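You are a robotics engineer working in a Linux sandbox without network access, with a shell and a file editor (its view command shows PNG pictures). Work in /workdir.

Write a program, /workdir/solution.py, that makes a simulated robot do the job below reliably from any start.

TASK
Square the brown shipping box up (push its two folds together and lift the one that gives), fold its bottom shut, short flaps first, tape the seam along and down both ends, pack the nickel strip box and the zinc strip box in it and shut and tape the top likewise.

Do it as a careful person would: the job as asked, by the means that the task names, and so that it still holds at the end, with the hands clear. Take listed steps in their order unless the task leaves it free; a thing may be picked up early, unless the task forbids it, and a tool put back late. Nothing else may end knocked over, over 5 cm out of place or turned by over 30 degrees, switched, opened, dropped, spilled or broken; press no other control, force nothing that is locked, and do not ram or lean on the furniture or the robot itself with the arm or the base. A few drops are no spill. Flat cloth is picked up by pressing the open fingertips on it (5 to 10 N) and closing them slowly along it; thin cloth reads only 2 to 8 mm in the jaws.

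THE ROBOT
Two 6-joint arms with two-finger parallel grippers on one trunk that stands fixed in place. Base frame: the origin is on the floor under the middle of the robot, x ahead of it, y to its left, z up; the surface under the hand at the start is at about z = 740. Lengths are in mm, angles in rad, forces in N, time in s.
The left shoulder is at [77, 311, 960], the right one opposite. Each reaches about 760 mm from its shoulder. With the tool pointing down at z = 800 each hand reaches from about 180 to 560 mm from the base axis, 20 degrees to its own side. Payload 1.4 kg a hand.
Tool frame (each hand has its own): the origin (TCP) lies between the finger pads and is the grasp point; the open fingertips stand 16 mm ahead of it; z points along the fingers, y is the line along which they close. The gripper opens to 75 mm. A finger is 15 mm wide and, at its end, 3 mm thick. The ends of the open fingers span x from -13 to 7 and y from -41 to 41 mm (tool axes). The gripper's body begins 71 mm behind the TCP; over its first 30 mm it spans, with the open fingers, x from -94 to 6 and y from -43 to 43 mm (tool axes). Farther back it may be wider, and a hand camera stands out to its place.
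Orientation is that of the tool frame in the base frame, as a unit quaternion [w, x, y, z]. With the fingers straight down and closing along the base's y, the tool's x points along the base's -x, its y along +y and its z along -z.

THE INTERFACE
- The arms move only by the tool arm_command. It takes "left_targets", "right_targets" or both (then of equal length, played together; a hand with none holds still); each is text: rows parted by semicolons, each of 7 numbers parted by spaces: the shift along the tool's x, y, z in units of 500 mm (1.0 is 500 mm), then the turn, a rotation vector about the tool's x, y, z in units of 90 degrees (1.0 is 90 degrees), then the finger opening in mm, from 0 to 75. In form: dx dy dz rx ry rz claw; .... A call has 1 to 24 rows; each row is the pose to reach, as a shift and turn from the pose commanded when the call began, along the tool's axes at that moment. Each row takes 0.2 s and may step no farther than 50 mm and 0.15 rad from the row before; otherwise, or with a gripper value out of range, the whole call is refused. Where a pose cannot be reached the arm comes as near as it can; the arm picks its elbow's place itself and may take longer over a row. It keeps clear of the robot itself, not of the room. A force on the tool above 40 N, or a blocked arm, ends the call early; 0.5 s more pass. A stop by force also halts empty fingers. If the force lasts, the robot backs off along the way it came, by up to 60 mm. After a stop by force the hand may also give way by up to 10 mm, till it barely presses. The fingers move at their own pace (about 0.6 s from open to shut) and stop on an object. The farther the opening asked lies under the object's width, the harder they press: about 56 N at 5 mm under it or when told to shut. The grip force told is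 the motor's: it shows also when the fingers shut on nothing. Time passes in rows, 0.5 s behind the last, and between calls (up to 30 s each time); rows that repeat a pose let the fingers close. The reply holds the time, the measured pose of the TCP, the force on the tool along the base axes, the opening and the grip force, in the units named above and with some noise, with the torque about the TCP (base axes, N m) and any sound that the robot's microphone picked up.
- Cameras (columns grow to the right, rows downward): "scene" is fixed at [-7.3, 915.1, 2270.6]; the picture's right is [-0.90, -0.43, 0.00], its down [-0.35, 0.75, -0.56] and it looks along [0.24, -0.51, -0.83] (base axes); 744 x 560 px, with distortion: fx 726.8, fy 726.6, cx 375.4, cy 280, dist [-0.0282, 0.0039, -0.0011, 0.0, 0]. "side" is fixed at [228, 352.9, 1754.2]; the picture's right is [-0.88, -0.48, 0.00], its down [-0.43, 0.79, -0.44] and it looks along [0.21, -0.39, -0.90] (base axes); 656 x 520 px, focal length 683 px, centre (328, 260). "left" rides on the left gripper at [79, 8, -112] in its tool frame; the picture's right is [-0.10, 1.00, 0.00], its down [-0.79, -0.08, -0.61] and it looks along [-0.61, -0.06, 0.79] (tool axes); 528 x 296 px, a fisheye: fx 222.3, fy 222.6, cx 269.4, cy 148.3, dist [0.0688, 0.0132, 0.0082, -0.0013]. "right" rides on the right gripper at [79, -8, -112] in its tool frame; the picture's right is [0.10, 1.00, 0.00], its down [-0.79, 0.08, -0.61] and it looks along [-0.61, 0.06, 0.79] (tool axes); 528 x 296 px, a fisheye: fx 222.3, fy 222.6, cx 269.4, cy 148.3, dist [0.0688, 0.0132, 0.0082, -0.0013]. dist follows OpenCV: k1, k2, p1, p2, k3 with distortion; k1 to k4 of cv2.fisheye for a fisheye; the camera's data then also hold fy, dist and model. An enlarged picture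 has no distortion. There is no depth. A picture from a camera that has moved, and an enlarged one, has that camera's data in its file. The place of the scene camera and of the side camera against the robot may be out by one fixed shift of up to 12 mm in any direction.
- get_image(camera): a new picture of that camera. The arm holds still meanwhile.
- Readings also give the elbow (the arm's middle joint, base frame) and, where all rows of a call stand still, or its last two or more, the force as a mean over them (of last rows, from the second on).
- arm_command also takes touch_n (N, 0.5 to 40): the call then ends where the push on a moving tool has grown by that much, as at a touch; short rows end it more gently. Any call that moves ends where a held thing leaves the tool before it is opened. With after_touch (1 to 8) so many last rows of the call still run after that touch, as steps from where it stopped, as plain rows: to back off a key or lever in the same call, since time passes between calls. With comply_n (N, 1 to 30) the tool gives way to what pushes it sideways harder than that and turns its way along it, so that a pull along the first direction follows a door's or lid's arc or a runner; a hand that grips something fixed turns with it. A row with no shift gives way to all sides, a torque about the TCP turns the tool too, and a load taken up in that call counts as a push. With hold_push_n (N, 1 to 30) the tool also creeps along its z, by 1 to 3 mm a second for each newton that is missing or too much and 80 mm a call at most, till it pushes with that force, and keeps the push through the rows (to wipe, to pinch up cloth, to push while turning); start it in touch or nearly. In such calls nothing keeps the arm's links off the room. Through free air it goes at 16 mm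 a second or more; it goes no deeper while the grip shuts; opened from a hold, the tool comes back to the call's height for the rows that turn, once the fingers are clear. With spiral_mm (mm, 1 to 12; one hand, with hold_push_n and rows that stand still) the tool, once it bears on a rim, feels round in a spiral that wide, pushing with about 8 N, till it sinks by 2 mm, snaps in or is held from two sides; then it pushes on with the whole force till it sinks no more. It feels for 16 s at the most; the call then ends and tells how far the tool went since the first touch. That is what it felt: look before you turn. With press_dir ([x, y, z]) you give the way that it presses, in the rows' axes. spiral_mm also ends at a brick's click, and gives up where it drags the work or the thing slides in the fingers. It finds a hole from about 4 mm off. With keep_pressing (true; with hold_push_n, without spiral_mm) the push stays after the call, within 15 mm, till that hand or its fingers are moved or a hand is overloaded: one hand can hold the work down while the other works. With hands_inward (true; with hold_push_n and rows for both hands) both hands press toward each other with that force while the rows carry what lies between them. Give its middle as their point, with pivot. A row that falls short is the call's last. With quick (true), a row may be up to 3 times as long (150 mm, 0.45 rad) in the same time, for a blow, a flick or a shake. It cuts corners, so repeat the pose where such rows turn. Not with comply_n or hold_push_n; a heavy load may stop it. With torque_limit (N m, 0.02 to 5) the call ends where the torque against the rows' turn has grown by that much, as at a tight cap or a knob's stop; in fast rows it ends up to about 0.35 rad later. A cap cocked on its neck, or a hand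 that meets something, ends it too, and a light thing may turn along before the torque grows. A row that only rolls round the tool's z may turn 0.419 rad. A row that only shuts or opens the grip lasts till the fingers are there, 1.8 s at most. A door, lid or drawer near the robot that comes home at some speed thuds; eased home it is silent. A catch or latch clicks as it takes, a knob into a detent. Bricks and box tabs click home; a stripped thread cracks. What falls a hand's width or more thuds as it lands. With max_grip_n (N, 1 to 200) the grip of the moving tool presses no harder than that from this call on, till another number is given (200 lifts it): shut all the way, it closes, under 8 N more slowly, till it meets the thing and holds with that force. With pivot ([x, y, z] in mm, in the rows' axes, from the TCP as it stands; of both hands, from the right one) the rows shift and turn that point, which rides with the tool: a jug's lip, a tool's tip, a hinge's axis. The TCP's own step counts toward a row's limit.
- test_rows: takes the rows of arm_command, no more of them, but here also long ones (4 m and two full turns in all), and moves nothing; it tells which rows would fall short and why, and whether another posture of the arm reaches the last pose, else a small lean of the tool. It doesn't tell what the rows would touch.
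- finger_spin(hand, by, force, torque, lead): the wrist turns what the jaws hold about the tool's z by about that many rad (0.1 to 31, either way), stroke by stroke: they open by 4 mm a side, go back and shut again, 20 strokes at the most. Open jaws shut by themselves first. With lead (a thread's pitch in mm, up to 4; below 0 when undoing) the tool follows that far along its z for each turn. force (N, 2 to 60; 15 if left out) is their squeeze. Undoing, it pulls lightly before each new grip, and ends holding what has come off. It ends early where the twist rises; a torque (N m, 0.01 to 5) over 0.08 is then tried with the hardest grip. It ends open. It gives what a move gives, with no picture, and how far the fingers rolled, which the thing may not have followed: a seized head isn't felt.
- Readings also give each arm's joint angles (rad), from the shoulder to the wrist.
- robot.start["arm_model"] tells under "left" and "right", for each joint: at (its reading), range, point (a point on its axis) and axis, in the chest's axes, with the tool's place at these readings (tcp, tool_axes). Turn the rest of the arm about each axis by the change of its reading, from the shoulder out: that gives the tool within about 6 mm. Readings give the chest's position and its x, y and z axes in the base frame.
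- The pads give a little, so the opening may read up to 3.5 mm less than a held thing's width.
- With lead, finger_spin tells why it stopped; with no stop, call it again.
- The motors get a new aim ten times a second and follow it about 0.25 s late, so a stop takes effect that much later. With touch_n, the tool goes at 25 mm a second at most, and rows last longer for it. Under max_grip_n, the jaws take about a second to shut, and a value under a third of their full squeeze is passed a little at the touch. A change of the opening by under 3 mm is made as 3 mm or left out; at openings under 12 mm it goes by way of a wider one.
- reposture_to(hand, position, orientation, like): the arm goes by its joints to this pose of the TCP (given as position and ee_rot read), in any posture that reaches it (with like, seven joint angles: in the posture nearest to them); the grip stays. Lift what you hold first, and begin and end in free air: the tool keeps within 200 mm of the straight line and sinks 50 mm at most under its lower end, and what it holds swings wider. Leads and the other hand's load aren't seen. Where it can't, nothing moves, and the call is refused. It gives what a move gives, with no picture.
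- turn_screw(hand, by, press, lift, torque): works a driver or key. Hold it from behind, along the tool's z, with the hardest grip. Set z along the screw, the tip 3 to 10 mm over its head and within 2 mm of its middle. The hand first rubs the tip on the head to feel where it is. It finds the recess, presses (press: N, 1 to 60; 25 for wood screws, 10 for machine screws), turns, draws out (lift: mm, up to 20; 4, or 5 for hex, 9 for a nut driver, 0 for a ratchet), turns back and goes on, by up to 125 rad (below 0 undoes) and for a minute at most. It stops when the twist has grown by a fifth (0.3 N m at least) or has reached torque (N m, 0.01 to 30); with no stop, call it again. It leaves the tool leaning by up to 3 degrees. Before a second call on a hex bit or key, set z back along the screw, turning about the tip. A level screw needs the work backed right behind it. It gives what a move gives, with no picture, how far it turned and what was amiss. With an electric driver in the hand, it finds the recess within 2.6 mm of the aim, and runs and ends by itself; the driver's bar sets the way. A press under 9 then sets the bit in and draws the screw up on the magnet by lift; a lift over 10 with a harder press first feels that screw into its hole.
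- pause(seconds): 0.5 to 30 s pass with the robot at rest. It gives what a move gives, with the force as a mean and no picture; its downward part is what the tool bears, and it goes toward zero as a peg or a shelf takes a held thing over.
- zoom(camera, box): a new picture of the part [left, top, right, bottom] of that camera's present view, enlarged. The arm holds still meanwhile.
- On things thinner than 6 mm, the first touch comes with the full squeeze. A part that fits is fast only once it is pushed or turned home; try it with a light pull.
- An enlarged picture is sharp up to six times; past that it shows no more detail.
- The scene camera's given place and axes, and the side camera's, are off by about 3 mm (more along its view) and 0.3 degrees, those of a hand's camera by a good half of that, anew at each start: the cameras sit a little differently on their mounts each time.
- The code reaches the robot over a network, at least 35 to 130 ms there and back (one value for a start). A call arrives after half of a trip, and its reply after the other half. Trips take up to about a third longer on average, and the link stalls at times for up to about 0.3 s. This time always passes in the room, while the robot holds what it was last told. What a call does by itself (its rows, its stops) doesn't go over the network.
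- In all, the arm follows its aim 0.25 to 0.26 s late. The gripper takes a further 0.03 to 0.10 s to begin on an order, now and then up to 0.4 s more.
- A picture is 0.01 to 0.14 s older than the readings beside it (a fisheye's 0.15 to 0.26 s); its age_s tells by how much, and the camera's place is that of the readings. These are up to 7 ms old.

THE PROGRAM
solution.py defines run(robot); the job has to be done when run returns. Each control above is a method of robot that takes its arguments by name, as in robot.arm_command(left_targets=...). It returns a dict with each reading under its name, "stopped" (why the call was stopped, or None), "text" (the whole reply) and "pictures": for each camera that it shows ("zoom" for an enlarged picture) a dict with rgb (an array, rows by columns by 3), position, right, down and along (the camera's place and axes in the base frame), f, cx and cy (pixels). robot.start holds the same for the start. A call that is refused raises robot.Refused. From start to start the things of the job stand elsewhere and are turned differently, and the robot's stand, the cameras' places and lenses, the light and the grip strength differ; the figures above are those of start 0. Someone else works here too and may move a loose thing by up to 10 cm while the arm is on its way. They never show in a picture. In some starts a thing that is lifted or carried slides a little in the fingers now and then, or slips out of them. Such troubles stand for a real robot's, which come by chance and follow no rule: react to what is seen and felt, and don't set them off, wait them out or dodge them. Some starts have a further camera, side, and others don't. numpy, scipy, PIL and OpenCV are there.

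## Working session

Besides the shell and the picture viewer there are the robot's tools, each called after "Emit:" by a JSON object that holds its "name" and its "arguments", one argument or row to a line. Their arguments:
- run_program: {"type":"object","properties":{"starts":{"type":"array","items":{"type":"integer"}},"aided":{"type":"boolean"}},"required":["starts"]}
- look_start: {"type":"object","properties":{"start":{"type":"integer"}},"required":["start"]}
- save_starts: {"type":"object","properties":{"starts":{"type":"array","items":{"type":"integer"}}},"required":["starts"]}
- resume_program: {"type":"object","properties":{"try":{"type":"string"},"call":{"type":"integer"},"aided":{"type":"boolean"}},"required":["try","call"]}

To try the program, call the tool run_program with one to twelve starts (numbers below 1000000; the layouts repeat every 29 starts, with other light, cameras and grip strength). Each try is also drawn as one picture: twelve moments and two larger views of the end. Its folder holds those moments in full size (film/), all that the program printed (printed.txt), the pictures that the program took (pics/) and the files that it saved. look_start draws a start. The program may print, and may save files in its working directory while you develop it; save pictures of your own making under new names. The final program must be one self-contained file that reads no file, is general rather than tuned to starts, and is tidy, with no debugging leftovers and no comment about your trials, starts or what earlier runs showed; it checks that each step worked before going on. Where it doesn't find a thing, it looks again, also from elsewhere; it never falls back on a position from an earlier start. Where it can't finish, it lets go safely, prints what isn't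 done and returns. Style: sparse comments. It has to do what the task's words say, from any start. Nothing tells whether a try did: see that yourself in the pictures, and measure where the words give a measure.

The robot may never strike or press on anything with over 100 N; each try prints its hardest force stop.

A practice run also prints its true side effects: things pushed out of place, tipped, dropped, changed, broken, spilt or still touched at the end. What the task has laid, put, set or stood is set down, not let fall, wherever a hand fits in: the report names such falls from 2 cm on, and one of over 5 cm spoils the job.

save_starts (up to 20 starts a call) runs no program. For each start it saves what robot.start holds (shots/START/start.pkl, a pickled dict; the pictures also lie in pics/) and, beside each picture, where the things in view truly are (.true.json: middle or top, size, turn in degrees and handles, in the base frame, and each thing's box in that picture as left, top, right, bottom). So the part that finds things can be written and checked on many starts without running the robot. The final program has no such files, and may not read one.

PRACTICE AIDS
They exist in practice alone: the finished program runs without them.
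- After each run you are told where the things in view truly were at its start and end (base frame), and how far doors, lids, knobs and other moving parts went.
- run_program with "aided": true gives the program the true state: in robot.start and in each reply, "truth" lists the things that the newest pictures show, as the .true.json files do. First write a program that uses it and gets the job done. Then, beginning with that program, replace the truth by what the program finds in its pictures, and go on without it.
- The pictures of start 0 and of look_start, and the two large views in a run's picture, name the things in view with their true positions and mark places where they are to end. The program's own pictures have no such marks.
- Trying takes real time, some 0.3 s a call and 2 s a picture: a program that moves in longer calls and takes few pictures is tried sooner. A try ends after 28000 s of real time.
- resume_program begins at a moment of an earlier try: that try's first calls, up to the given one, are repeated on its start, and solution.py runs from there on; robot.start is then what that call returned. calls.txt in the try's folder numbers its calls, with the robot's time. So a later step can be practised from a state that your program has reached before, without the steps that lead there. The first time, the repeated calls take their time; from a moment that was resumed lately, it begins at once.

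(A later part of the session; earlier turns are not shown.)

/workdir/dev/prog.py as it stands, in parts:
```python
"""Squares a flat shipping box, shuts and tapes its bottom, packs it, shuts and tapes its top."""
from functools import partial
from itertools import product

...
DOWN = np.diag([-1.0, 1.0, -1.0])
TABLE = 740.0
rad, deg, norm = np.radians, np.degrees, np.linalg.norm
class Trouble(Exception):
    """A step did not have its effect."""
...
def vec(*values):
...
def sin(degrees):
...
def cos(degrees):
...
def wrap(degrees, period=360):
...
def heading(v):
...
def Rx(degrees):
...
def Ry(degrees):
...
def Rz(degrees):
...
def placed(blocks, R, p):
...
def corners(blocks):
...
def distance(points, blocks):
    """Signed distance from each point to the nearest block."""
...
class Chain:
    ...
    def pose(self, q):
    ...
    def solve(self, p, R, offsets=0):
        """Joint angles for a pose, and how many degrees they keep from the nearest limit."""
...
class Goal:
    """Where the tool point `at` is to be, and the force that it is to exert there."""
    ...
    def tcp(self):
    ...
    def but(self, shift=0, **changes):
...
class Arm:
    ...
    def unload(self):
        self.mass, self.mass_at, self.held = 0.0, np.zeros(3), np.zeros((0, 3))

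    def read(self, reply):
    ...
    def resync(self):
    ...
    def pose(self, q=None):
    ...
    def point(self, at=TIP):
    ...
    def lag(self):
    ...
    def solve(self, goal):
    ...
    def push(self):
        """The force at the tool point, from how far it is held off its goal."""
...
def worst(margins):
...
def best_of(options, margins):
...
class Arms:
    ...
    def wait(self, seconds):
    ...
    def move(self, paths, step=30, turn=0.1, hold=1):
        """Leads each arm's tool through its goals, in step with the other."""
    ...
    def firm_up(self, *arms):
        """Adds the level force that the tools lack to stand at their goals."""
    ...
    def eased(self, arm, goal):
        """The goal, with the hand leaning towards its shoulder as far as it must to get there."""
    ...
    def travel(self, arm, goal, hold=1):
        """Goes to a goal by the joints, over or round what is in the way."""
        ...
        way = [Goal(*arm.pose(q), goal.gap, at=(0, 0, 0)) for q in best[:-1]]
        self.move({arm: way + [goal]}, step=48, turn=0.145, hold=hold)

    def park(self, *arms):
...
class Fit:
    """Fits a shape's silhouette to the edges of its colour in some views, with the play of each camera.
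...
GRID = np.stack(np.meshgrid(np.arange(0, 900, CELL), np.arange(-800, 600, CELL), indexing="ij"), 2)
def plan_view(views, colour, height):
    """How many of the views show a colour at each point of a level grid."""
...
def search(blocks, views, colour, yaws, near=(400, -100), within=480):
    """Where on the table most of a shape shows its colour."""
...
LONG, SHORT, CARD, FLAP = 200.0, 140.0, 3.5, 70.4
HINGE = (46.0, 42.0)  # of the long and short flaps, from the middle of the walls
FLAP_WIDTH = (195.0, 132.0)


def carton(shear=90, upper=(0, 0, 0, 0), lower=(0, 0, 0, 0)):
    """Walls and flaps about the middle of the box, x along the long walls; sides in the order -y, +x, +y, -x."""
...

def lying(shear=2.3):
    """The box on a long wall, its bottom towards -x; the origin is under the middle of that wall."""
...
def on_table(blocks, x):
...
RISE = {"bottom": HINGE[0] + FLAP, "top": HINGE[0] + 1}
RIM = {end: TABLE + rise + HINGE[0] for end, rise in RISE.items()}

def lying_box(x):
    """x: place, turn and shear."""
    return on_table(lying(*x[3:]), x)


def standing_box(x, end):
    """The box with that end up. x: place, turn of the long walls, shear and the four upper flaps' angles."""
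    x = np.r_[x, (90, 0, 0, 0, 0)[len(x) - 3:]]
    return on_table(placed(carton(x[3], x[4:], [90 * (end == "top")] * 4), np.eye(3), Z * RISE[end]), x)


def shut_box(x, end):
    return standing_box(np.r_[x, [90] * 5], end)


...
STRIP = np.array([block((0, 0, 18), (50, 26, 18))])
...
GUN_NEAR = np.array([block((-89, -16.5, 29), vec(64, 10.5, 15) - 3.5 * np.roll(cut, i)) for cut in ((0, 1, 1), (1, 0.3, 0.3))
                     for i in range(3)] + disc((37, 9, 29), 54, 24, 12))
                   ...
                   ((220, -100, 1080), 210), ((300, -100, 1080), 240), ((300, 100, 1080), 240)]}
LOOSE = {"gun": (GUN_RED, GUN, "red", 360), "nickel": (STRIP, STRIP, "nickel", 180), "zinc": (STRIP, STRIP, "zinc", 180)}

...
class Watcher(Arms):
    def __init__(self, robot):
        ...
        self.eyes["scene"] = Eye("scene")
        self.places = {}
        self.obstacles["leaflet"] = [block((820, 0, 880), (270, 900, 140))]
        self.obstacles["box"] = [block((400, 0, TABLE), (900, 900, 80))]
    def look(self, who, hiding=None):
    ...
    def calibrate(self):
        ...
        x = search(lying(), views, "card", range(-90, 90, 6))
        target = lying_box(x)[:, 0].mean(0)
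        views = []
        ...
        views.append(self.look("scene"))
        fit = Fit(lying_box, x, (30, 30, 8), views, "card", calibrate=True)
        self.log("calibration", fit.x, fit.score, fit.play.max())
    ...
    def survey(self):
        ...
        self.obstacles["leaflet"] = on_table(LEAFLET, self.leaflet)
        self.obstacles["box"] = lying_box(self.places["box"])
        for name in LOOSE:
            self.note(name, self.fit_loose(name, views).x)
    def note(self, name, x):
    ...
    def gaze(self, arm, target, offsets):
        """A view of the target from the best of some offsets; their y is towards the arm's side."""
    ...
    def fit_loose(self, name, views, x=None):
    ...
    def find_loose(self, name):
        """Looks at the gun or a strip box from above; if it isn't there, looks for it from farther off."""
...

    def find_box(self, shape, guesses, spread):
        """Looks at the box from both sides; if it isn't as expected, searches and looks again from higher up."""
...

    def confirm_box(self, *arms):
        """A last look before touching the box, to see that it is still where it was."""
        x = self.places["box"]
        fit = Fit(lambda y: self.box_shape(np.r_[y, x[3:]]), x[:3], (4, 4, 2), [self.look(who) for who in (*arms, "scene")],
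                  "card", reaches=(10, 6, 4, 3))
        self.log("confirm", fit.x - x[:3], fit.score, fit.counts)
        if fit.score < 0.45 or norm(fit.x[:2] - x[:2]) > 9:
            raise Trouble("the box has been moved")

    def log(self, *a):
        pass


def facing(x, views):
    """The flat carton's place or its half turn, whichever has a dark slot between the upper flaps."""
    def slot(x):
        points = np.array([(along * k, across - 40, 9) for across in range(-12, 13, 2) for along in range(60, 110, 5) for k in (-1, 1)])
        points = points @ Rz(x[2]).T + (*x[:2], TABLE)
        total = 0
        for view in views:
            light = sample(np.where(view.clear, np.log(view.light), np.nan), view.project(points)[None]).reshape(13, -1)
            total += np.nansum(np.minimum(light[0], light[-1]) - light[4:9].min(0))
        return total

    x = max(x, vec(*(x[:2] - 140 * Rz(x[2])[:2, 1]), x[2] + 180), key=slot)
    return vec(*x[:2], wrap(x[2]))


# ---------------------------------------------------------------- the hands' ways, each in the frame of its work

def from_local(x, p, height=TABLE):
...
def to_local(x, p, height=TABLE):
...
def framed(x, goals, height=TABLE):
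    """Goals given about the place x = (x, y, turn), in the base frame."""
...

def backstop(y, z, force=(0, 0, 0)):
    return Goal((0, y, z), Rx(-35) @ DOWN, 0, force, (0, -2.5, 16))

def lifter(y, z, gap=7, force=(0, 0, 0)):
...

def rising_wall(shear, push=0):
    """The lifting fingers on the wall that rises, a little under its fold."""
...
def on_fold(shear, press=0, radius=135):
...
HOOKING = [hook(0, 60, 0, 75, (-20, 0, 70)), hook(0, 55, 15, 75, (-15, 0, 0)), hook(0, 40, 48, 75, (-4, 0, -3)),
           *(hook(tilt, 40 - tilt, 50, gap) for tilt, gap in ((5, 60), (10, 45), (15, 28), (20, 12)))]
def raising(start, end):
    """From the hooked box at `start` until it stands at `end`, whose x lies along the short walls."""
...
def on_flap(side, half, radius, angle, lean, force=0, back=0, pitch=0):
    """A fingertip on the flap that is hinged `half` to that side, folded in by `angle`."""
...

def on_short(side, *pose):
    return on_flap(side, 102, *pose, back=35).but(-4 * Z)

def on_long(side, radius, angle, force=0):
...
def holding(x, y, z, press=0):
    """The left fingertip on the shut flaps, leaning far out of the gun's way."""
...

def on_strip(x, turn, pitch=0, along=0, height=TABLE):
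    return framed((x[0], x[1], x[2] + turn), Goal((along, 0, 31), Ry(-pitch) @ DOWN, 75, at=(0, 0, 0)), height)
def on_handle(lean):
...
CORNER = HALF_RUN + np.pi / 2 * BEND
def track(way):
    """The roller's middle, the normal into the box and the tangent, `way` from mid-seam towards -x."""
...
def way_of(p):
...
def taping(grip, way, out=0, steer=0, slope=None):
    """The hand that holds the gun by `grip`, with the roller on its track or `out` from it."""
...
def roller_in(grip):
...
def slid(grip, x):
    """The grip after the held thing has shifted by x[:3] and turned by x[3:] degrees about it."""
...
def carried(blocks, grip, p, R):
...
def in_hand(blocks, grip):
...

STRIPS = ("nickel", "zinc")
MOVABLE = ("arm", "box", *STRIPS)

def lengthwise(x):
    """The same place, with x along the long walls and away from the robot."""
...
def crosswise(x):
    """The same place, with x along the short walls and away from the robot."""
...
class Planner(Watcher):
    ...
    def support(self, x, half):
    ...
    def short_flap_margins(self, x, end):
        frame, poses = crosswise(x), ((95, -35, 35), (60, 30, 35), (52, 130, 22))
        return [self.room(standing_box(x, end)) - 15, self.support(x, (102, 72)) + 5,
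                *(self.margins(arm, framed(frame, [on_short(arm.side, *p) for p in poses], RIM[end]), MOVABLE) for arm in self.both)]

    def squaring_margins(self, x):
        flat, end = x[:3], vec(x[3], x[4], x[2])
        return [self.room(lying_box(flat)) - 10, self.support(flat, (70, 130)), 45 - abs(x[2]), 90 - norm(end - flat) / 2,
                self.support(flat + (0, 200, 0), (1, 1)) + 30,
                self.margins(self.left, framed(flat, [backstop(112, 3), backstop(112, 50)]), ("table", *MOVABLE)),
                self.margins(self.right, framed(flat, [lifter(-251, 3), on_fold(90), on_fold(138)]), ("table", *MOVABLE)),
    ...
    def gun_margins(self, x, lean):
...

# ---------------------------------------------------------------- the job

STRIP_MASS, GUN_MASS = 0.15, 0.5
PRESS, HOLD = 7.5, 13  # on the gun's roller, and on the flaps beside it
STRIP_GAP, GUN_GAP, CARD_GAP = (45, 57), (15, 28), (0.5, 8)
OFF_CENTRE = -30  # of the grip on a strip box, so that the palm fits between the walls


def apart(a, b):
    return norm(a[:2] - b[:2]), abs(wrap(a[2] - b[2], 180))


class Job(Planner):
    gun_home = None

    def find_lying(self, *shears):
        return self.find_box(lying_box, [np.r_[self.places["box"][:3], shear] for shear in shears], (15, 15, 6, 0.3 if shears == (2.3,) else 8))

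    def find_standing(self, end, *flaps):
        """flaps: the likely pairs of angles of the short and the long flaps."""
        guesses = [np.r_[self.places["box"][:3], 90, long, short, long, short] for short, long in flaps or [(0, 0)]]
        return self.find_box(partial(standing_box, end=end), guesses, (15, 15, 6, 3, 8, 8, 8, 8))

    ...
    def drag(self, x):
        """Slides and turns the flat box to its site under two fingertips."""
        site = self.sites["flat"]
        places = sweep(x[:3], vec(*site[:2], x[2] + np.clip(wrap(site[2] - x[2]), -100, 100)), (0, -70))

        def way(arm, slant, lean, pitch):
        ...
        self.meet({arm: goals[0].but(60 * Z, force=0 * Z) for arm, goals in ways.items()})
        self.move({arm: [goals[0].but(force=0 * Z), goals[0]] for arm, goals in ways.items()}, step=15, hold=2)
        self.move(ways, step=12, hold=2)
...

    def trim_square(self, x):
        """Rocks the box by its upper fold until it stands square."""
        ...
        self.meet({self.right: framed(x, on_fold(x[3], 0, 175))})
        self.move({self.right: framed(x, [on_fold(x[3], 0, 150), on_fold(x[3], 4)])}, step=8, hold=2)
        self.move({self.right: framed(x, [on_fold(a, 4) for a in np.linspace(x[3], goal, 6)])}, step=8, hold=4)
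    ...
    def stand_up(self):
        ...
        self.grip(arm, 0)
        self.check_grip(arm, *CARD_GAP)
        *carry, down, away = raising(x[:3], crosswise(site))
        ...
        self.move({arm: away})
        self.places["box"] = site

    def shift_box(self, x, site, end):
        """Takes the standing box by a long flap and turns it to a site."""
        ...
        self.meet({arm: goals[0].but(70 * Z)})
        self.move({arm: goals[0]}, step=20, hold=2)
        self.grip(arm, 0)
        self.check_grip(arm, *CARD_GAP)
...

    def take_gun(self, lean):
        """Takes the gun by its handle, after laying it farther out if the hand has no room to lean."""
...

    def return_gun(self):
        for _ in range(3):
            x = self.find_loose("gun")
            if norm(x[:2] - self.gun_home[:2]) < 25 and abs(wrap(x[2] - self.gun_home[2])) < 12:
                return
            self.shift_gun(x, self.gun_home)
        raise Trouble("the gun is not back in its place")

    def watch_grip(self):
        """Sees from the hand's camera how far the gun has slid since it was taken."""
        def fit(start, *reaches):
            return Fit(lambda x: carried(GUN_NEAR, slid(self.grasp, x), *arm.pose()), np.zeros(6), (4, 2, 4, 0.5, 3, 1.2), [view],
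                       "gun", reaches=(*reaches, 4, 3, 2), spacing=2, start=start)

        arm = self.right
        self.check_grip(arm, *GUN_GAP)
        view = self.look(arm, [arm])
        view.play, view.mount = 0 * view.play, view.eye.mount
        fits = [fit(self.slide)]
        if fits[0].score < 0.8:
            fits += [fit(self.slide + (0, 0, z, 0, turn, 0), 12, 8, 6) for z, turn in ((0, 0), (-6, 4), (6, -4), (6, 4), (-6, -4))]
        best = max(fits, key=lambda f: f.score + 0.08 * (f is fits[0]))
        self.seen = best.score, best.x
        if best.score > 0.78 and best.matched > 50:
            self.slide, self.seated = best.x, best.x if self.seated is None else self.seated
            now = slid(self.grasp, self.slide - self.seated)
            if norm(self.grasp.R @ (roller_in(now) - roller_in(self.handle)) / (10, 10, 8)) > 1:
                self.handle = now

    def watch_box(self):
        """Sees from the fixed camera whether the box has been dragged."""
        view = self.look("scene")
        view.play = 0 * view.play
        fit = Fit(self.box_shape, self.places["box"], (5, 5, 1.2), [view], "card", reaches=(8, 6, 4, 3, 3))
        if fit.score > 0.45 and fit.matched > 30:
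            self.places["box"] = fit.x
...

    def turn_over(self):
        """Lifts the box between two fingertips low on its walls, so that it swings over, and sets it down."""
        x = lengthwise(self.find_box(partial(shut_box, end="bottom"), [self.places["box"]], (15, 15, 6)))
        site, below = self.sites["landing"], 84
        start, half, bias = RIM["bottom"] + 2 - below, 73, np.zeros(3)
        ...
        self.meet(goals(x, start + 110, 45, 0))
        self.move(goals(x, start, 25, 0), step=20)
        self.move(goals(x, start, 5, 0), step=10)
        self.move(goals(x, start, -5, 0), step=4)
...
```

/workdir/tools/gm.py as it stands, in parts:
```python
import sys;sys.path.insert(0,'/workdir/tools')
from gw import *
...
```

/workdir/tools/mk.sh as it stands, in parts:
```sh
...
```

```bash
cd /workdir; cat > /tmp/e1.py <<'E'
import sys;sys.path.insert(0,'/workdir/tools')
from sub import *
sub('from functools import partial\n','from collections import Counter\nfrom functools import partial\n')
sub('''        self.mass, self.mass_at, self.held = 0.0, np.zeros(3), np.zeros((0, 3))
''','''        self.load, self.grip, self.mass, self.mass_at, self.held = None, None, 0.0, np.zeros(3), np.zeros((0, 3))
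''')
sub('''        self.move({arm: way + [goal]}, step=48, turn=0.145, hold=hold)''','''        pace = 0.5 if arm.load else 1
        self.move({arm: way + [goal]}, step=48 * pace, turn=0.145 * pace, hold=hold)''')
sub('''def lying_box(x):
    """x: place, turn and shear."""
    return on_table(lying(*x[3:]), x)


def standing_box(x, end):
    """The box with that end up. x: place, turn of the long walls, shear and the four upper flaps' angles."""
    x = np.r_[x, (90, 0, 0, 0, 0)[len(x) - 3:]]
    return on_table(placed(carton(x[3], x[4:], [90 * (end == "top")] * 4), np.eye(3), Z * RISE[end]), x)


def shut_box(x, end):
    return standing_box(np.r_[x, [90] * 5], end)
''','''def box_shape(up, x):
    """The box with its "side", "bottom" or "top" up. x: place, turn, shear and the four upper flaps' angles."""
    if up == "side":
        return on_table(lying(*x[3:]), x)
    return on_table(placed(carton(x[3], x[4:], [90 * (up == "top")] * 4), np.eye(3), Z * RISE[up]), x)


def lies(x, shear=FLAT):
    return "side", np.r_[x[:3], shear]


def stands(up, x, short=0, long=0):
    return up, np.r_[x[:3], 90, long, short, long, short]


def flap_angle(x, direction):
    """How far the standing box's upper flap on that side is folded in."""
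    return x[4 + round((heading(direction) - x[2]) / 90 + 1) % 4]
''')
sub('def lying(shear=2.3):','def lying(shear=FLAT):')
sub('FLAP_WIDTH = (195.0, 132.0)\n','FLAP_WIDTH = (195.0, 132.0)\nFLAT = 2.3  # the shear of the flat box\n')
sub('target = lying_box(x)[:, 0].mean(0)','target = box_shape("side", x)[:, 0].mean(0)')
sub('fit = Fit(lying_box, x, (30, 30, 8)','fit = Fit(partial(box_shape, "side"), x, (30, 30, 8)')
sub('''        self.obstacles["box"] = lying_box(self.places["box"])
        for name in LOOSE:''','''        self.expect(lies(self.places["box"]))
        self.obstacles["box"] = box_shape(*self.expected[0])
        for name in LOOSE:''')
sub('self.room(standing_box(x, end)) - 15','self.room(box_shape(*stands(end, x))) - 15')
sub('self.room(lying_box(flat)) - 10','self.room(box_shape("side", flat)) - 10')
redef('fit_box','''
    def expect(self, *states):
        """Names the states in which the box may be found next, the likeliest first."""
        self.expected = states

    def note_box(self, up, x):
        self.up, self.places["box"], self.obstacles["box"] = up, x, box_shape(up, x)

    def fit_box(self, up, x, views):
        spread = (15, 15, 6, 0.3 if x[3] < 4 else 8) if up == "side" else (15, 15, 6, 3, 8, 8, 8, 8)
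        fit = Fit(partial(box_shape, up), x, spread, views, "card")
        fit.up, fit.good = up, fit.score > 0.65 and fit.matched > 60
        self.log("box", up, fit.x, fit.score, fit.matched)
        return fit
''')
redef('find_box','''
    def find_box(self):
        """Looks at the box from both sides; if it isn't as expected, searches and looks again from higher up."""
        def best(states):
            return max((self.fit_box(*state, views) for state in states), key=lambda fit: fit.good + fit.score)

        def searched(up, x):
            blocks = placed(box_shape(up, np.r_[0, 0, 0, x[3:]]), np.eye(3), -TABLE * Z)
            return up, np.r_[search(blocks, views, "card", x[2] + np.arange(-72, 73, 6), x[:2], 200), x[3:]]

        states = self.expected
        for height in (1120, 1170):
            self.note_box(*states[0])
            target = corners(self.obstacles["box"]).mean(0)
            offsets = [(dx, dy, height - target[2]) for dx in (-130, -190, -70) for dy in (190, 250)]
            views = [self.gaze(arm, target, offsets) for arm in self.both]
            self.park()
            views.append(self.look("scene"))
            fit = best(states)
            if fit.score < 0.8:
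                states = [searched(*state) for state in states]
                fit = max(fit, best(states), key=lambda fit: fit.good + fit.score)
            if fit.good:
                self.note_box(fit.up, fit.x)
                self.expect((fit.up, fit.x))
                return fit.x
        raise Trouble("the box was not found as it should be")

    def refit_box(self, views, spread, reaches):
        x = self.places["box"]
        fit = Fit(lambda place: box_shape(self.up, np.r_[place, x[3:]]), x[:3], spread, views, "card", reaches=reaches)
        fit.x = np.r_[fit.x, x[3:]]
        return fit
''')
redef('confirm_box','''
    def confirm_box(self, *arms):
        """A last look before touching the box, to see that it is still where it was."""
        x = self.places["box"]
        fit = self.refit_box([self.look(who) for who in (*arms, "scene")], (4, 4, 2), (10, 6, 4, 3))
        self.log("confirm", (fit.x - x)[:3], fit.score, fit.counts)
        if fit.score < 0.45 or norm(fit.x[:2] - x[:2]) > 9:
            raise Trouble("the box has been moved")

    def watch_box(self):
        """Sees from the fixed camera whether the box has been dragged."""
        view = self.look("scene")
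        view.play = 0 * view.play
        fit = self.refit_box([view], (5, 5, 1.2), (8, 6, 4, 3, 3))
        if fit.score > 0.45 and fit.matched > 30:
            self.places["box"] = fit.x

    def contents(self, x):
        """The strip boxes that are seen in the open box, each with its place along it."""
        view = self.gaze(self.left, vec(*x[:2], TABLE + 40), [(dx, dy, 290) for dx in (0, -40) for dy in (0, 30)])
        found = {}
        for name in STRIPS:
            points = (GRID[plan_view([view], name, TABLE + 40) > 0] - x[:2]) @ Rz(x[2])[:2, :2]
            points = points[(np.abs(points) < (LONG / 2, SHORT / 2)).all(1)]
            self.log("contents", name, len(points))
            if len(points) > 25:
                found[name] = points[:, 0].mean()
        return found
''')
sub('STRIPS = ("nickel", "zinc")\nMOVABLE','MOVABLE')
sub('LOOSE = {"gun"','STRIPS = ("nickel", "zinc")\nLOOSE = {"gun"')
redef('rising_wall','''
def wall_push(shear):
    """The push that bends the folds, so that lifting one does not tip the box."""
    return min(18, 2.9 / sin(shear)) * np.clip((50 - shear) / 30, 0, 1)


def rising_wall(shear):
    """The lifting fingers on the wall that rises, a little under its fold."""
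    under, slope = np.clip((shear - 20) * 0.4, 0, 18), max(shear, 69)
    p = 135 * vec(-cos(shear), sin(shear)) - under * vec(-cos(slope), sin(slope)) - min(3, under / 3) * vec(sin(shear), cos(shear))
    return lifter(p[0] - 100, p[1] + 2, force=wall_push(shear) * Y)
''')
sub('''def backstop(y, z, force=(0, 0, 0)):
    return Goal((0, y, z), Rx(-35) @ DOWN, 0, force, (0, -2.5, 16))''','''def backstop(z=3, push=0, press=0):
    return Goal((0, 111, z), Rx(-35) @ DOWN, 0, (0, -push, -press), (0, -2.5, 16))''')
sub('[backstop(112, 3), backstop(112, 50)]','[backstop(3), backstop(50)]')
redef('on_strip','''
def on_strip(turn, pitch=0, along=0, roll=0):
    return framed((0, 0, turn), Goal((along, 0, 31), Rx(roll) @ Ry(-pitch) @ DOWN, 75, at=(0, 0, 0)), 0)
''')
E
python3 /tmp/e1.py
python3 - <<'E'
import re
old=open('/workdir/old/c12/h_job.py').read()
def get(name):
    m=re.search(r'^    def %s\(.*?(?=\n\n    def |\n*\Z)'%name,old,re.S|re.M);return m.group(0)+'\n'
H='''# ---------------------------------------------------------------- handling loose things

GAPS = {"gun": (15, 28), "nickel": (32, 57), "zinc": (32, 57), "box": (0.5, 8)}
MASSES = {"gun": 0.5, "nickel": 0.15, "zinc": 0.15}
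OFF_CENTRE = -30  # of the grip on a strip box, so that the palm fits between the walls


def holds(arm, name):
    return GAPS[name][0] < arm.gap < GAPS[name][1]


class Handler(Planner):
    gun_home = None

    def attempt(self, step, *arguments, arms=None):
        """Does a step, backing off and beginning it anew when it goes wrong."""
        for _ in range(2):
            try:
                return step(*arguments)
            except Trouble as trouble:
                self.log("retry", trouble)
                self.recover(*(arms or ()))
        return step(*arguments)

    def recover(self, *arms):
        """Takes the hands off the work and puts back what they hold."""
        for arm in arms or self.both[::-1]:
            if arm.load and not holds(arm, arm.load):
                self.note(arm.load, np.r_[arm.point()[:2], self.places[arm.load][2]])
                arm.unload()
            arm.resync()
            if arm.load:
                self.move({arm: arm.goal.but(30 * Z)}, step=15)
                self.put_down(arm, self.places[arm.load])
                continue
            if arm.goal.gap == 0 and arm.gap > 1:
                self.grip(arm, min(arm.gap + 25, 75))
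            if arm.goal.p[2] < 960:
                self.move({arm: arm.goal.but(30 * Z - 35 * arm.goal.R[:, 2])}, step=15)

    def check_grip(self, arm, name):
        if not holds(arm, name):
            raise Trouble("the %s is not in the %s hand" % (name, arm.name))

    def approach(self, arm, name, x, grip, *others):
        """Goes to a grip by way of a last look; returns where the thing lies."""
        self.travel(arm, framed(x, grip.but(-70 * grip.R[:, 2])), hold=2)
        fit = self.fit_loose(name, [self.look(who) for who in (arm, *others)], x)
        if not fit.good or norm(fit.x[:2] - x[:2]) > 12:
            raise Trouble("the %s has been moved" % name)
        self.move({arm: framed(fit.x, [grip.but(-35 * grip.R[:, 2]), grip])}, step=15, hold=2)
        self.log("at", name, arm.lag())
        self.grip(arm, 0)
        self.check_grip(arm, name)
        self.places[name] = fit.x
        return fit.x

    def lift(self, arm, name, grip, height):
        blocks = LOOSE[name][1]
        arm.load, arm.grip, arm.mass, arm.held = name, grip, MASSES[name], in_hand(blocks, grip)
        arm.mass_at = grip.R.T @ (LOOSE[name][0][-1, 0] * (1, 1, 0) + blocks[0, 0] * Z - grip.p)
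        del self.obstacles[name]
        self.move({arm: arm.goal.but(height * Z)}, step=15, hold=2)
        self.check_grip(arm, name)

    def set_down(self, arm, goal, gap=75):
        self.move({arm: goal.but(20 * Z, gap=0)}, step=12, hold=2)
        self.firm_up(arm)
        self.move({arm: goal.but(-5 * Z, gap=0, force=arm.goal.force)}, step=8, hold=2)
        self.log("down", arm.lag(), arm.goal.force)
        self.check_grip(arm, arm.load)
        if arm.lag()[2] > 22:
            raise Trouble("the %s does not go down" % arm.load)
        arm.unload()
        self.move({arm: arm.goal.but()})
        self.grip(arm, gap)

    def put_down(self, arm, x):
        name, goal = arm.load, framed(x, arm.grip)
        if name != "gun" or arm.goal.tcp[2] > TABLE + 100:
            self.travel(arm, goal.but((110 if name == "gun" else 55) * Z, gap=0))
        self.set_down(arm, goal)
        self.note(name, x)
        self.move({arm: arm.goal.but(-70 * goal.R[:, 2], force=0 * Z)}, step=15)

    def strip_margins(self, name, x, grip):
        goals = framed(x, [grip.but(-back * grip.R[:, 2]) for back in (0, 35, 70)])
        return np.r_[self.margins(self.left, goals, ("arm", "table", "box", name)) + 15,
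                     self.margins(self.left, goals, {"arm", *self.obstacles} - {"shelf"})[len(goals):] * 2 - 10]

    def best_turn(self, name, x, *grip):
        return max((self.strip_margins(name, x, on_strip(turn, *grip)).min(), turn) for turn in (0, 180))

    def within_reach(self, name):
        return self.best_turn(name, self.places[name], 0, OFF_CENTRE)[0] > 22

    def take_strip(self, name, x, pitches=(0,), along=0, rolls=(0,)):
        """Picks a strip box up; returns the hand's pitch on it."""
        def margins(option):
            return [self.strip_margins(name, x, on_strip(*option)), 40 - abs(option[1]) / 2 - abs(option[3]) * 0.8]

        option = best_of(product((0, 180), pitches, [along], rolls), margins)
        self.log("take", name, option, margins(option)[0].min())
        self.approach(self.left, name, x, on_strip(*option))
        self.lift(self.left, name, on_strip(*option[:3]), 50)
        return option[1]

    def stow(self, name, area):
        """Moves a strip box out of an area, to where the left hand can take it from straight above."""
        def room(spot):
            blocks = on_table(STRIP, spot)
            return [distance(corners(blocks), area).min() + 15, self.room(blocks, ("arm", "box", "shelf", name)) - 15,
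                    self.support(spot, (50, 26)) + 10]

        pitch = self.take_strip(name, self.find_loose(name), (0, 10, -10, 20, -18, 30), 0, (0, 10, -10, 18, -18))
        spots = [vec(*spot) for spot in product(range(210, 600, 25), np.arange(self.bounds[1, 1] - 40, -60, -25), (0, 90))]
        spots = sorted(spots, key=lambda spot: -worst(room(spot)))[:60]
        spot = best_of(spots, lambda spot: [*room(spot), self.best_turn(name, spot, pitch)[0], self.best_turn(name, spot, 0, OFF_CENTRE)[0]])
        self.log("stow", name, spot, pitch, room(spot))
        self.left.grip = on_strip(self.best_turn(name, spot, pitch)[1], pitch)
        self.put_down(self.left, spot)

    def clear_table(self):
        area = self.work_area()
        for name in sorted(STRIPS, key=lambda name: -self.places[name][1]):
            if distance(corners(on_table(STRIP, self.places[name])), area).min() < 8:
                self.attempt(self.stow, name, area)
                self.park(self.left)

    def grasp_gun(self, x, lean, height):
        arm, grip = self.right, on_handle(lean)
        x = self.approach(arm, "gun", x, grip, "scene")
        self.gun_home = x if self.gun_home is None else self.gun_home
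        arm.grip, self.grasp, self.slide, self.seated = grip, grip, np.zeros(6), None
        self.watch_grip()
        self.lift(arm, "gun", grip, height)

    def shift_gun(self, x, place):
        self.grasp_gun(x, best_of(range(-6, 31, 3), lambda lean: [self.gun_margins(p, lean) for p in (x, place)]), 20)
        self.put_down(self.right, place)

'''+get('take_gun')+'''
    def return_gun(self):
        for _ in range(3):
            x = self.find_loose("gun")
            if norm(x[:2] - self.gun_home[:2]) < 25 and abs(wrap(x[2] - self.gun_home[2])) < 12:
                return
            self.shift_gun(x, self.gun_home)
        raise Trouble("the gun is not back in its place")

    def watch_grip(self, closely=False):
        """Sees from the hand's camera how far the gun has slid since it was taken."""
        def fit(turn, *reaches):
            start = self.slide + (0, 0, -0.8 * turn, 0, turn, 0)
            return Fit(lambda x: carried(GUN_NEAR, slid(self.grasp, x), *arm.pose()), start * (abs(turn) > 6), (4, 2, 4, 0.5, 3, 1.2),
                       [view], "gun", reaches=(*reaches, 4, 3, 2), spacing=2, start=start)

        arm = self.right
        self.check_grip(arm, "gun")
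        view = self.look(arm, [arm])
        view.play, view.mount = 0 * view.play, view.eye.mount
        fits = [fit(0)]
        if fits[0].score < 0.8 or closely:
            fits += [fit(turn, 12, 8, 6) for turn in (0, 4, -4, 9, 17)]
        best = max(fits, key=lambda f: f.score + 0.06 * (f is fits[0]) - (f.matched > 200))
        self.seen = best.score, best.x
        if best.score > 0.76 and best.matched > 50:
            self.slide, self.seated = best.x, best.x if self.seated is None else self.seated
            now = slid(self.grasp, self.slide - self.seated)
            if norm(self.grasp.R @ (roller_in(now) - roller_in(arm.grip)) / (10, 10, 8)) > 1:
                arm.grip = now
            if abs(self.slide[4] - self.seated[4]) > 7:
                raise Trouble("the gun has turned in the jaws")


'''
open('/workdir/src/h_hand.py','w').write(H)
J='''# ---------------------------------------------------------------- the job

PRESS, HOLD = 7.5, 13  # on the gun's roller, and on the flaps beside it
SPRUNG = 78, 52  # the angles to which folded short and long flaps spring back


def apart(a, b):
    return norm(a[:2] - b[:2]), abs(wrap(a[2] - b[2], 180))


class Job(Handler):
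    def __init__(self, robot):
        super().__init__(robot)
        self.taped, self.packed = set(), False

    def meet(self, goals):
        """Brings the hands to where a step on the box begins, and sees that the box is still there."""
        for arm, goal in goals.items():
            self.travel(arm, goal, hold=2)
        self.confirm_box(*self.both)

'''+get('drag').replace('''        site = self.sites["flat"]
''','''        site = self.sites["flat"]
        self.clear_table()
''').replace('''        self.move({arm: [goals[0].but(force=0 * Z), goals[0]]''','''        self.expect(lies(places[-1]), lies(places[-1], 15))
        self.move({arm: [goals[0].but(force=0 * Z), goals[0]]''')+'''
    def open_box(self, x):
        """Pushes the two folds together, lifts the one that gives, and takes the wall past upright to spring back square."""
        left, right = self.both

        def go(a=None, b=None, **options):
            self.move({arm: framed(x, goals) for arm, goals in ((left, a), (right, b)) if goals}, **options)

        def check(most):
            lags = [Rz(-x[2]) @ arm.lag() for arm in self.both]
            self.log("  lags", *lags)
            if lags[0][1] < -most or lags[0][2] > 10 or lags[1][1] > most or lags[1][2] < -most:
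                raise Trouble("a fingertip has slipped off its fold")

        self.sites["flat"], shear = x[:3], x[3]
        self.clear_table()
        start = lifter(-251, 3, 0) if shear < 7 else rising_wall(shear).but(vec(0, -22, -6), force=0 * Z)
        self.meet({left: framed(x, backstop(50)), right: framed(x, start.but(47 * Z))})
        self.expect(*(lies(x, angle) for angle in (90, FLAT, 18, 40, 65)))
        go(backstop(3, 0, 2), start.but(force=-2 * Z * (shear < 7)), step=15, hold=2)
        if shear < 7:
            floor = to_local(x, right.point(start.at))[2]
            go(b=[lifter(-249, floor + 5, 0), lifter(-216, floor + 4, 0)], step=5)
            fold = to_local(x, right.point(start.at))[1]
            x, shear = np.r_[from_local(x, (fold + 235) * Y)[:2], x[2]], 13
            self.log("fold", floor, fold, to_local(x, left.point(left.goal.at)))
            go(b=lifter(-241, 16, 0))
            self.grip(right, 7)
            go(b=lifter(-237, 5, force=(0, 0, -2)), step=5, hold=2)
            stop = to_local(x, left.goal.p)[1] - 111
            go(backstop(3, 6, 4).but(stop * Y), lifter(-235, 5, force=(0, 8, -2)))
            check(16)
            go(backstop(3, 8, 5).but(stop * Y), lifter(-235, 33, force=(0, 8, 0)), step=5, hold=2)
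            check(18)
            go(backstop(3, 18, 5).but(stop * Y), lifter(-235, 33, force=(0, 18, -1.8)), hold=2)
            check(20)
        stop = to_local(x, left.goal.p)[1] - 111
        for angles in np.array_split(np.linspace(shear, 90, 24)[1:], 5):
            go([backstop(3, max(wall_push(a), 3), 5).but(stop * Y) for a in angles], [rising_wall(a) for a in angles], step=10, hold=0)
            check(45)
        go([backstop(3).but(stop * Y), backstop(38).but(30 * Y), backstop(133).but(130 * Y)])
        go(b=on_fold(90, 4), hold=2)
        go(b=[on_fold(a, 4) if a < 112 else on_fold(a, 0, 132) for a in range(95, 141, 5)], hold=3)
        self.wait(5)
        go(b=[*(on_fold(a) for a in range(135, 109, -5)), on_fold(100, 0, 160), on_fold(90, 0, 190)])

'''+get('trim_square').replace('''        self.move({self.right: framed(x, [on_fold(x[3], 0, 150)''','''        self.expect(lies(x, 90), lies(x, x[3]))
        self.move({self.right: framed(x, [on_fold(x[3], 0, 150)''')+'''
    def stand_up(self, x):
        arm, site = self.right, self.sites["bottom flaps"]
        self.meet({arm: framed(x, HOOKING[0])})
        self.expect(stands("bottom", site), lies(x, 90))
        self.move({arm: framed(x, HOOKING[1:3])}, step=15)
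        self.move({arm: framed(x, HOOKING[3:])}, step=10)
        self.grip(arm, 0)
        self.check_grip(arm, "box")
        *carry, down, away = raising(x[:3], crosswise(site))
        self.move({arm: carry}, step=20)
        self.move({arm: down}, step=5, hold=2)
        self.grip(arm, 40)
        self.move({arm: away})

'''+get('shift_box').replace('def shift_box(self, x, site, end)','def shift_box(self, site, x)').replace('RIM[end]','RIM[self.up]').replace('*CARD_GAP','"box"').replace('''        self.move({arm: goals[0]}, step=20, hold=2)
''','''        self.expect((self.up, np.r_[site[:2], option[3], x[3:]]), (self.up, x))
        self.move({arm: goals[0]}, step=20, hold=2)
''')+'''
    def press_flaps(self, x, frame, on, poses, **options):
        """Leads a fingertip of each hand through poses on its flap, pressing only from where that flap stands."""
        def way(arm):
            least = flap_angle(x, Rz(frame[2]) @ Y * arm.side) - 10
            return [on(arm.side, radius, angle, force * (angle > least), *rest) for radius, angle, force, *rest in poses]

        self.move({arm: framed(frame, way(arm), RIM[self.up]) for arm in self.both}, **options)

    def fold_short(self, x):
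        """Bends both short flaps far in, so that they spring back no farther than to nearly shut."""
        frame = crosswise(x)
        go = partial(self.press_flaps, x, frame, on_short)
        self.meet({arm: framed(frame, on_short(arm.side, 95, -35), RIM[self.up]) for arm in self.both})
        self.expect(*((self.up, np.r_[x[:5], a, x[6], b]) for a, b in product((SPRUNG[0], 0), repeat=2)))
        go([(66, -25, 0), (62, -10, 0)], step=15)
        go([(60, 0, 0), (60, 15, 2), (60, 30, 3), (60, 45, 3.5), (60, 60, 4)], step=8)
        go([(56, 75, 4, 30), (56, 90, 4, 30), (52, 105, 5, 22), (52, 123, 5, 22), (52, 140, 5, 22)], step=8)
        self.log("short", *[to_local(frame, arm.point(), RIM[self.up]) for arm in self.both])
        self.wait(60)
        go([(52, angle, 0, 25) for angle in (120, 100, 80, 60, 30)] + [(100, 0, 0, 25)], step=15)

    def fold_long(self, x):
        """Shuts the long flaps and leaves the left fingertip holding both."""
        left, right = self.both
        frame, height, start = lengthwise(x), RIM[self.up], max(min(x[4], x[6]), 0)
        go = partial(self.press_flaps, x, frame, on_long)

        def tips():
            return vec(*(to_local(frame, arm.point(), height)[1] for arm in self.both))

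        self.meet({arm: framed(frame, on_long(arm.side, 95, min(start, 60) - 35), height) for arm in self.both})
        self.expect(*(stands(self.up, x, SPRUNG[0], angle) for angle in (90, SPRUNG[1], 20)))
        go([(68, start - 25, 0), (64, start - 10, 0)], step=15)
        if start < 20:
            go([(62, 0, 0), (62, 15, 5), (62, 22, 7)], step=6, hold=3)
            self.log("long", tips())
            if np.ptp(tips()) > 104:  # the long flaps have met the short ones, which give way slowly
                go([(60, 20, 12)], step=6, hold=3)
                for i in range(60):
                    if np.ptp(tips()) < 90:
                        break
                    self.wait(4)
                self.log("waited", i * 4, tips())
        go([pose for pose in ((60, 35, 7), (58, 45, 7), (55, 60, 6), (52, 75, 6)) if pose[1] > start] + [(50, 90, 7)], step=6)
        self.wait(30 if start < 20 else 3)
        self.log("shut", *[to_local(frame, arm.point(), height) for arm in self.both])
        if max(arm.point()[2] for arm in self.both) > height + 15:
            raise Trouble("the long flaps do not go down")
        x = np.r_[from_local(frame, tips().mean() * Y)[:2], frame[2]]
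        self.move({left: framed(x, [on_long(1, 54, 70), on_long(1, 54, 45), holding(-70, 10, 62), holding(-70, -9, 52)], height)}, step=15)
        self.move({left: framed(x, [holding(-70, -9, 30), holding(-70, -9, 10, 4), holding(-70, -9, 0, 9)], height)}, step=8, hold=2)
        self.move({left: left.goal.but(force=-HOLD * Z), right: [right.goal.but(force=0 * Z), framed(x, on_long(-1, 70, 45), height)]}, step=15)
        self.note_box(*stands(self.up, x, 90, 90))
        self.log("held", to_local(x, left.point(), height))

    def seal(self, x):
        left, right = self.both
        lean, depth = self.sites[self.up][3:]
        self.fold_long(x)
        self.attempt(self.take_gun, lean, arms=[right])
        taper = Taper(self, depth)
        try:
            taper.run()
        except Trouble:
            taper.give_up()
            raise
        self.taped.add(self.up)
        self.move({left: [left.goal.but(force=0 * Z), left.goal.but(50 * Z, force=0 * Z)]})
        self.put_down(right, self.places["gun"])

'''+get('turn_over').replace('def turn_over(self)','def turn_over(self, x)').replace('''        x = lengthwise(self.find_box(partial(shut_box, end="bottom"), [self.places["box"]], (15, 15, 6)))
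        site, below = self.sites["landing"], 84''','''        x, site, below = lengthwise(x), self.sites["landing"], 84''').replace('''        self.move(goals(x, start, 25, 0), step=20)
''','''        self.expect(stands("top", site), *self.expected)
        self.move(goals(x, start, 25, 0), step=20)
''').replace('''        self.places["box"] = site
''','')+'''
    def pack(self, x):
        """Sets the next strip box down across the box's floor."""
        def way(turn):
            goal = framed(place, on_strip(turn, 0, OFF_CENTRE), TABLE + 2 * CARD).but(gap=0)
            return [self.eased(arm, goal.but(lift * Z)) for lift in range(175, 50, -20)] + [goal]

        def margins(goals):
            return [self.margins(arm, goals[::3] + goals[-1:], ("table", *MOVABLE)), 40 + 100 * (goals[0].R[2, 2] ** 2 - 1)]

        arm, x = self.left, lengthwise(x)
        inside = self.contents(x)
        missing = [name for name in STRIPS if name not in inside]
        self.packed = not missing
        if self.packed:
            return
        name, along = missing[0], -33 if sum(inside.values()) > 0 else 33
        place = np.r_[from_local(x, along * X)[:2], x[2]]
        *goals, goal = best_of(map(way, (90, -90)), margins)
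        self.log("pack", name, margins(goals + [goal]), goal.R[:, 0])
        self.find_loose(name)
        if not self.within_reach(name):
            self.stow(name, self.obstacles["box"])
            self.find_loose(name)
        self.take_strip(name, self.places[name], along=OFF_CENTRE)
        self.meet({arm: goals[0]})
        self.check_grip(arm, name)
        self.firm_up(arm)
        self.move({arm: [g.but(force=arm.goal.force) for g in goals]}, step=15)
        self.set_down(arm, goal, gap=60)
        self.move({arm: [g.but(gap=60) for g in goals[::-1]]}, step=15)

    def at_site(self, x, name, margins):
        """Whether the work meant for the named site can be done where the box is."""
        site = self.sites[name]
        here = np.r_[x[:2], x[2] if self.up == "side" else site[2] + wrap(x[2] - site[2], 180), site[3:]]
        self.log("site", name, site, worst(margins(here)), worst(margins(site)))
        good = worst(margins(here)) > min(worst(margins(site)) - 7, 14) and apart(here, site)[0] < 45
        return good or np.less(np.abs(here - site)[:3], (4, 4, 2)).all()

    def next_step(self, x):
        """What is to be done next, going by how the box stands."""
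        up = self.up
        if up == "side":
            if x[3] < 25 and not self.at_site(x, "flat", lambda x: self.squaring_margins(np.r_[x, self.sites["bottom flaps"][:2]])):
                return self.drag,
            return (self.open_box if x[3] < 70 else self.trim_square if abs(x[3] - 90) > 2.5 else self.stand_up),
        if up in self.taped and min(x[4], x[6]) > 78:
            return (self.turn_over,) if up == "bottom" else None
        self.taped.discard(up)
        if up == "top" and not self.packed:
            return self.pack,
        if max(x[4], x[6]) > 25:
            return self.seal,
        step, name, margins = self.seal, up, self.sealing_margins
        if min(x[5], x[7]) < 55:
            step, name, margins = self.fold_short, up + " flaps", self.short_flap_margins
        return (step,) if self.at_site(x, name, partial(margins, end=up)) else (self.shift_box, self.sites[name])

    def work(self):
        tried, troubles = Counter(), 0
        while troubles < 12:
            try:
                x = self.find_box()
                step = self.next_step(x)
                if step is None:
                    return
                tried[step[0], self.up] += 1
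                if tried[step[0], self.up] > 8:
                    break
                self.log("STEP", step[0].__name__, self.up)
                step[0](*step[1:], x)
            except Trouble as trouble:
                troubles += 1
                self.log("TROUBLE", trouble)
                self.attempt(self.recover)
        raise Trouble("a step keeps failing")

    def unfinished(self):
        steps = {"squaring the box up": self.up != "side", "shutting and taping the bottom": "bottom" in self.taped,
                 "packing the strip boxes": self.packed, "shutting and taping the top": "top" in self.taped}
        return [step for step, done in steps.items() if not done] or ["putting the gun back"]


def run(robot):
    job = Job(robot)
    try:
        job.attempt(job.survey, arms=[])
        job.plan_sites()
        job.work()
        job.attempt(job.return_gun)
        job.park()
        print("The box is packed and taped.")
    except (Trouble, robot.Refused) as trouble:
        print("Not done: %s (%s)." % (", ".join(job.unfinished()), trouble))
        job.let_go()
'''
open('/workdir/src/j_job.py','w').write(J)
E
rm src/h_job.py
cat > src/i_tape.py <<'E'
# ---------------------------------------------------------------- taping

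class Taper:
    """One pass of the gun: up the far wall, along the seam and down the near wall."""

    def __init__(self, job, depth):
        self.job, self.height, self.last = job, RIM[job.up], CORNER + depth
        self.offset, self.side, self.touching = np.zeros(3), 0, False

    def roller(self):
        arm = self.job.right
        return to_local(self.job.places["box"], arm.point(roller_in(arm.grip)), self.height) - self.offset

    def at(self, way, out=0, press=0, **options):
        return taping(self.job.right.grip, way, out, **options).but(force=press * track(way)[1])

    def on_box(self, goal):
        def freedom(goal):
            q, slack = self.job.right.solve(goal)
            return min(3.5 * slack, self.job.right.fold(q), 28)

        turned = [goal.but(self.offset + self.side * Y, R=goal.R @ Ry(-angle)) for angle in np.arange(0, 7, 0.25)]
        return max(framed(self.job.places["box"], turned, self.height), key=freedom)

    def go(self, *goals, **options):
        """Moves the gun, while the left fingertip holds the box against its push."""
        left, right = self.job.both
        goals = [self.on_box(goal) for goal in goals]
        self.job.move({right: goals, left: [left.goal.but(force=-goal.force * (0.6, 0.6, 0) - HOLD * Z) for goal in goals]}, **options)

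    def land(self, way):
        self.job.watch_grip(closely=True)
        self.job.watch_box()
        aimed, self.touching = way, True
        for out, press in ((9, 0), (7, 0), (0, 2), (0, 4.5), (0, PRESS)):
            self.go(self.at(aimed, out, press), step=10)
            aimed += 0.6 * np.clip(way - way_of(self.roller()), -10, 10)
            self.side -= 0.7 * self.roller()[1] * (press == 0)
        self.job.log("land", way, self.roller(), self.side, self.job.probe(self.height), self.job.sounds[-8:])

    def roll(self, stop):
        """Rolls on in short steps, keeping the push on the card and the roller on the seam."""
        job, arm = self.job, self.job.right
        on, normal, tangent = track(stop)
        pull, steer, rips = 0.8, 0, job.sounds.count("rip")
        for i in range(100):
            if i % 6 == 5 or abs(self.roller()[1]) > 8:
                job.watch_grip()
                job.watch_box()
            self.offset = self.offset + 0.6 * normal * ((self.roller() - on) @ normal)
            p = self.roller()
            way = stop + (p - on) @ tangent
            if abs(self.offset @ normal) > 16 or abs(p[1]) > 20:
                raise Trouble("the roller has left the seam")
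            if way >= stop or pull > 3 and way > CORNER + 22:
                job.log("rolled", i, job.sounds.count("rip") - rips)
                if job.sounds.count("rip") == rips:
                    raise Trouble("no tape comes off the roll")
                return self.go(self.at(way, 2), hold=0)
            self.side, steer = np.clip(self.side - 0.2 * p[1], -10, 10), 0.7 * steer + 0.3 * np.clip(0.7 * p[1], -4, 4)
            here, ahead = (self.at(w, steer=steer).but(force=PRESS * normal + pull * tangent) for w in (way, way + 4))
            arm.goal = self.on_box(here)
            arm.q = arm.solve(arm.goal)[0]
            self.go(ahead, hold=0)
            moved = (self.roller() - p) @ tangent
            pull = np.clip(pull + np.clip((4 - moved) * (0.1 if moved < 4 else 0.2), -2, 0.4), -0.5, 5)
            job.trace(i, way, p[1], job.sounds.count("rip"), pull, self.height, True)
        raise Trouble("the roller does not move on")

    def cut(self, way, slope=40):
        """Tips the gun onto its blade; tells whether the tape was heard to part."""
        self.job.sounds = ""
        for slope in np.arange(slope, slope + 30, 4):
            self.go(self.at(way, 0, 4, slope=slope))
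            if "snap" in self.job.sounds:
                self.job.log("cut", slope)
                return True
        return False

    def run(self):
        job, at, go, last = self.job, self.at, self.go, self.last
        job.travel(job.right, self.on_box(at(-CORNER, 25).but(40 * Z)), hold=2)
        job.watch_grip(closely=True)
        job.watch_box()
        go(at(-CORNER, 15), at(-last, 11), step=12, hold=2)
        self.land(-last)
        self.roll(-CORNER - 16)
        job.sounds = ""
        go(*(at(way, 13) for way in (-CORNER, -112, -99, -88)), step=10, hold=2)
        self.land(-88)
        aside = [holding(-70, -9, 0), holding(-70, 0, 25), holding(-50, 50, 25), holding(0, 50, 15), holding(0, 50, 0, HOLD)]
        job.move({job.left: framed(job.places["box"], aside, self.height)}, step=15)
        self.roll(82)
        go(*(at(way, 9) for way in (90, 99, 112, CORNER, CORNER + 15)), step=10, hold=2)
        self.land(CORNER + 15)
        torn = "snap" in job.sounds
        self.roll(last)
        self.cut(last)
        self.touching = False
        go(at(last, 12, slope=52), at(CORNER, 15, slope=55), at(CORNER, 0, slope=55).but(70 * Z), step=12)
        if torn:
            raise Trouble("the tape has torn on the way")

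    def give_up(self):
        """Takes the gun off the box from where it is."""
        arm = self.job.right
        if holds(arm, "gun") and self.touching:
            normal = Rz(self.job.places["box"][2]) @ track(way_of(self.roller()))[1]
            arm.resync()
            self.job.move({arm: [arm.goal.but(-15 * normal), arm.goal.but(-15 * normal + 70 * Z)]}, step=12)


E
cat > /tmp/e2.py <<'E'
import sys;sys.path.insert(0,'/workdir/tools')
from sub import *
sub('''def on_short(side, *pose):
    return on_flap(side, 102, *pose, back=35).but(-4 * Z)''','''def on_short(side, radius, angle, force=0, lean=35):
    return on_flap(side, 102, radius, angle, lean, force, back=35).but(-4 * Z)''')
sub('((95, -35, 35), (60, 30, 35), (52, 130, 22))','((95, -35), (60, 30), (52, 130, 0, 22))')
sub('''PRESS, HOLD = 7.5, 13  # on the gun's roller, and on the flaps beside it
SPRUNG''','SPRUNG')
sub('''class Taper:''','''PRESS, HOLD = 7.5, 13  # on the gun's roller, and on the flaps beside it


class Taper:''')
sub('''        self.places = {}
''','''        self.places, self.up = {}, "side"
''')
sub('''    def check_grip(self, arm, name):''','''    def let_go(self):
        for step in (self.recover, self.recover, self.park):
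            try:
                step()
            except (Trouble, self.robot.Refused):
                pass

    def check_grip(self, arm, name):''')
sub('''    def log(self, *a):
        pass
''','''    def log(self, *a):
        pass

    probe = trace = log
''')
sub('''        arm.mass_at = grip.R.T @ (LOOSE[name][0][-1, 0] * (1, 1, 0) + blocks[0, 0] * Z - grip.p)
''','''        arm.mass_at = grip.R.T @ (MASSES[name][1:] - grip.p)
''')
sub('''        blocks = LOOSE[name][1]
        arm.load, arm.grip, arm.mass, arm.held = name, grip, MASSES[name], in_hand(blocks, grip)''','''        arm.load, arm.grip, arm.mass, arm.held = name, grip, MASSES[name][0], in_hand(LOOSE[name][1], grip)''')
sub('MASSES = {"gun": 0.5, "nickel": 0.15, "zinc": 0.15}','MASSES = {"gun": vec(0.5, 31.5, 4.5, 29), "nickel": vec(0.15, 0, 0, 18), "zinc": vec(0.15, 0, 0, 18)}  # kg, and where')
sub('job.attempt(job.survey, arms=[])','job.attempt(job.survey)')
E
python3 /tmp/e2.py; tools/mk.sh; python3 -m pyflakes dev/prog.py 2>&1 | head; python3 -c "
import sys;sys.path.insert(0,'dev');import prog"; ls tools; grep -n "DRY\|attach" -r tools/*.py | head
```

```text
python3.13: No module named pyflakes
cal1.py
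cal2.py
cal3.py
cal4.py
cal5.py
col.py
dry.py
fit2.py
fitarm.py
flipst.py
from.sh
gf2.py
gf3.py
gm.py
gunfit.py
gunmeas.py
gw.py
hand.py
kin1.py
kin2.py
kin3.py
kin4.py
kin5.py
kin6.py
l.sh
lay.py
lg.sh
mk.sh
mont.py
ov1.py
plan.py
plot.py
pr.sh
prn.sh
probes.py
sites.py
sol.sh
st.py
starts.py
sub.py
tapeplan.py
two.sh
zs.sh
tools/dry.py:1:import os,sys;os.environ['DRY']='1';sys.path[:0]=['/workdir/dev','/workdir']
tools/dry.py:5:    def attach(s,b): s.b=b;s.start=dict(b.r);s.start.pop('truth',None)
tools/flipst.py:1:import os,sys,glob;os.environ['DRY']='1';sys.path.insert(0,'/workdir/dev')
tools/kin6.py:1:import os,sys;os.environ['DRY']='1';sys.path.insert(0,'/workdir/dev')
tools/st.py:1:import os,sys,glob;os.environ['DRY']='1';sys.path.insert(0,'/workdir/dev')
```

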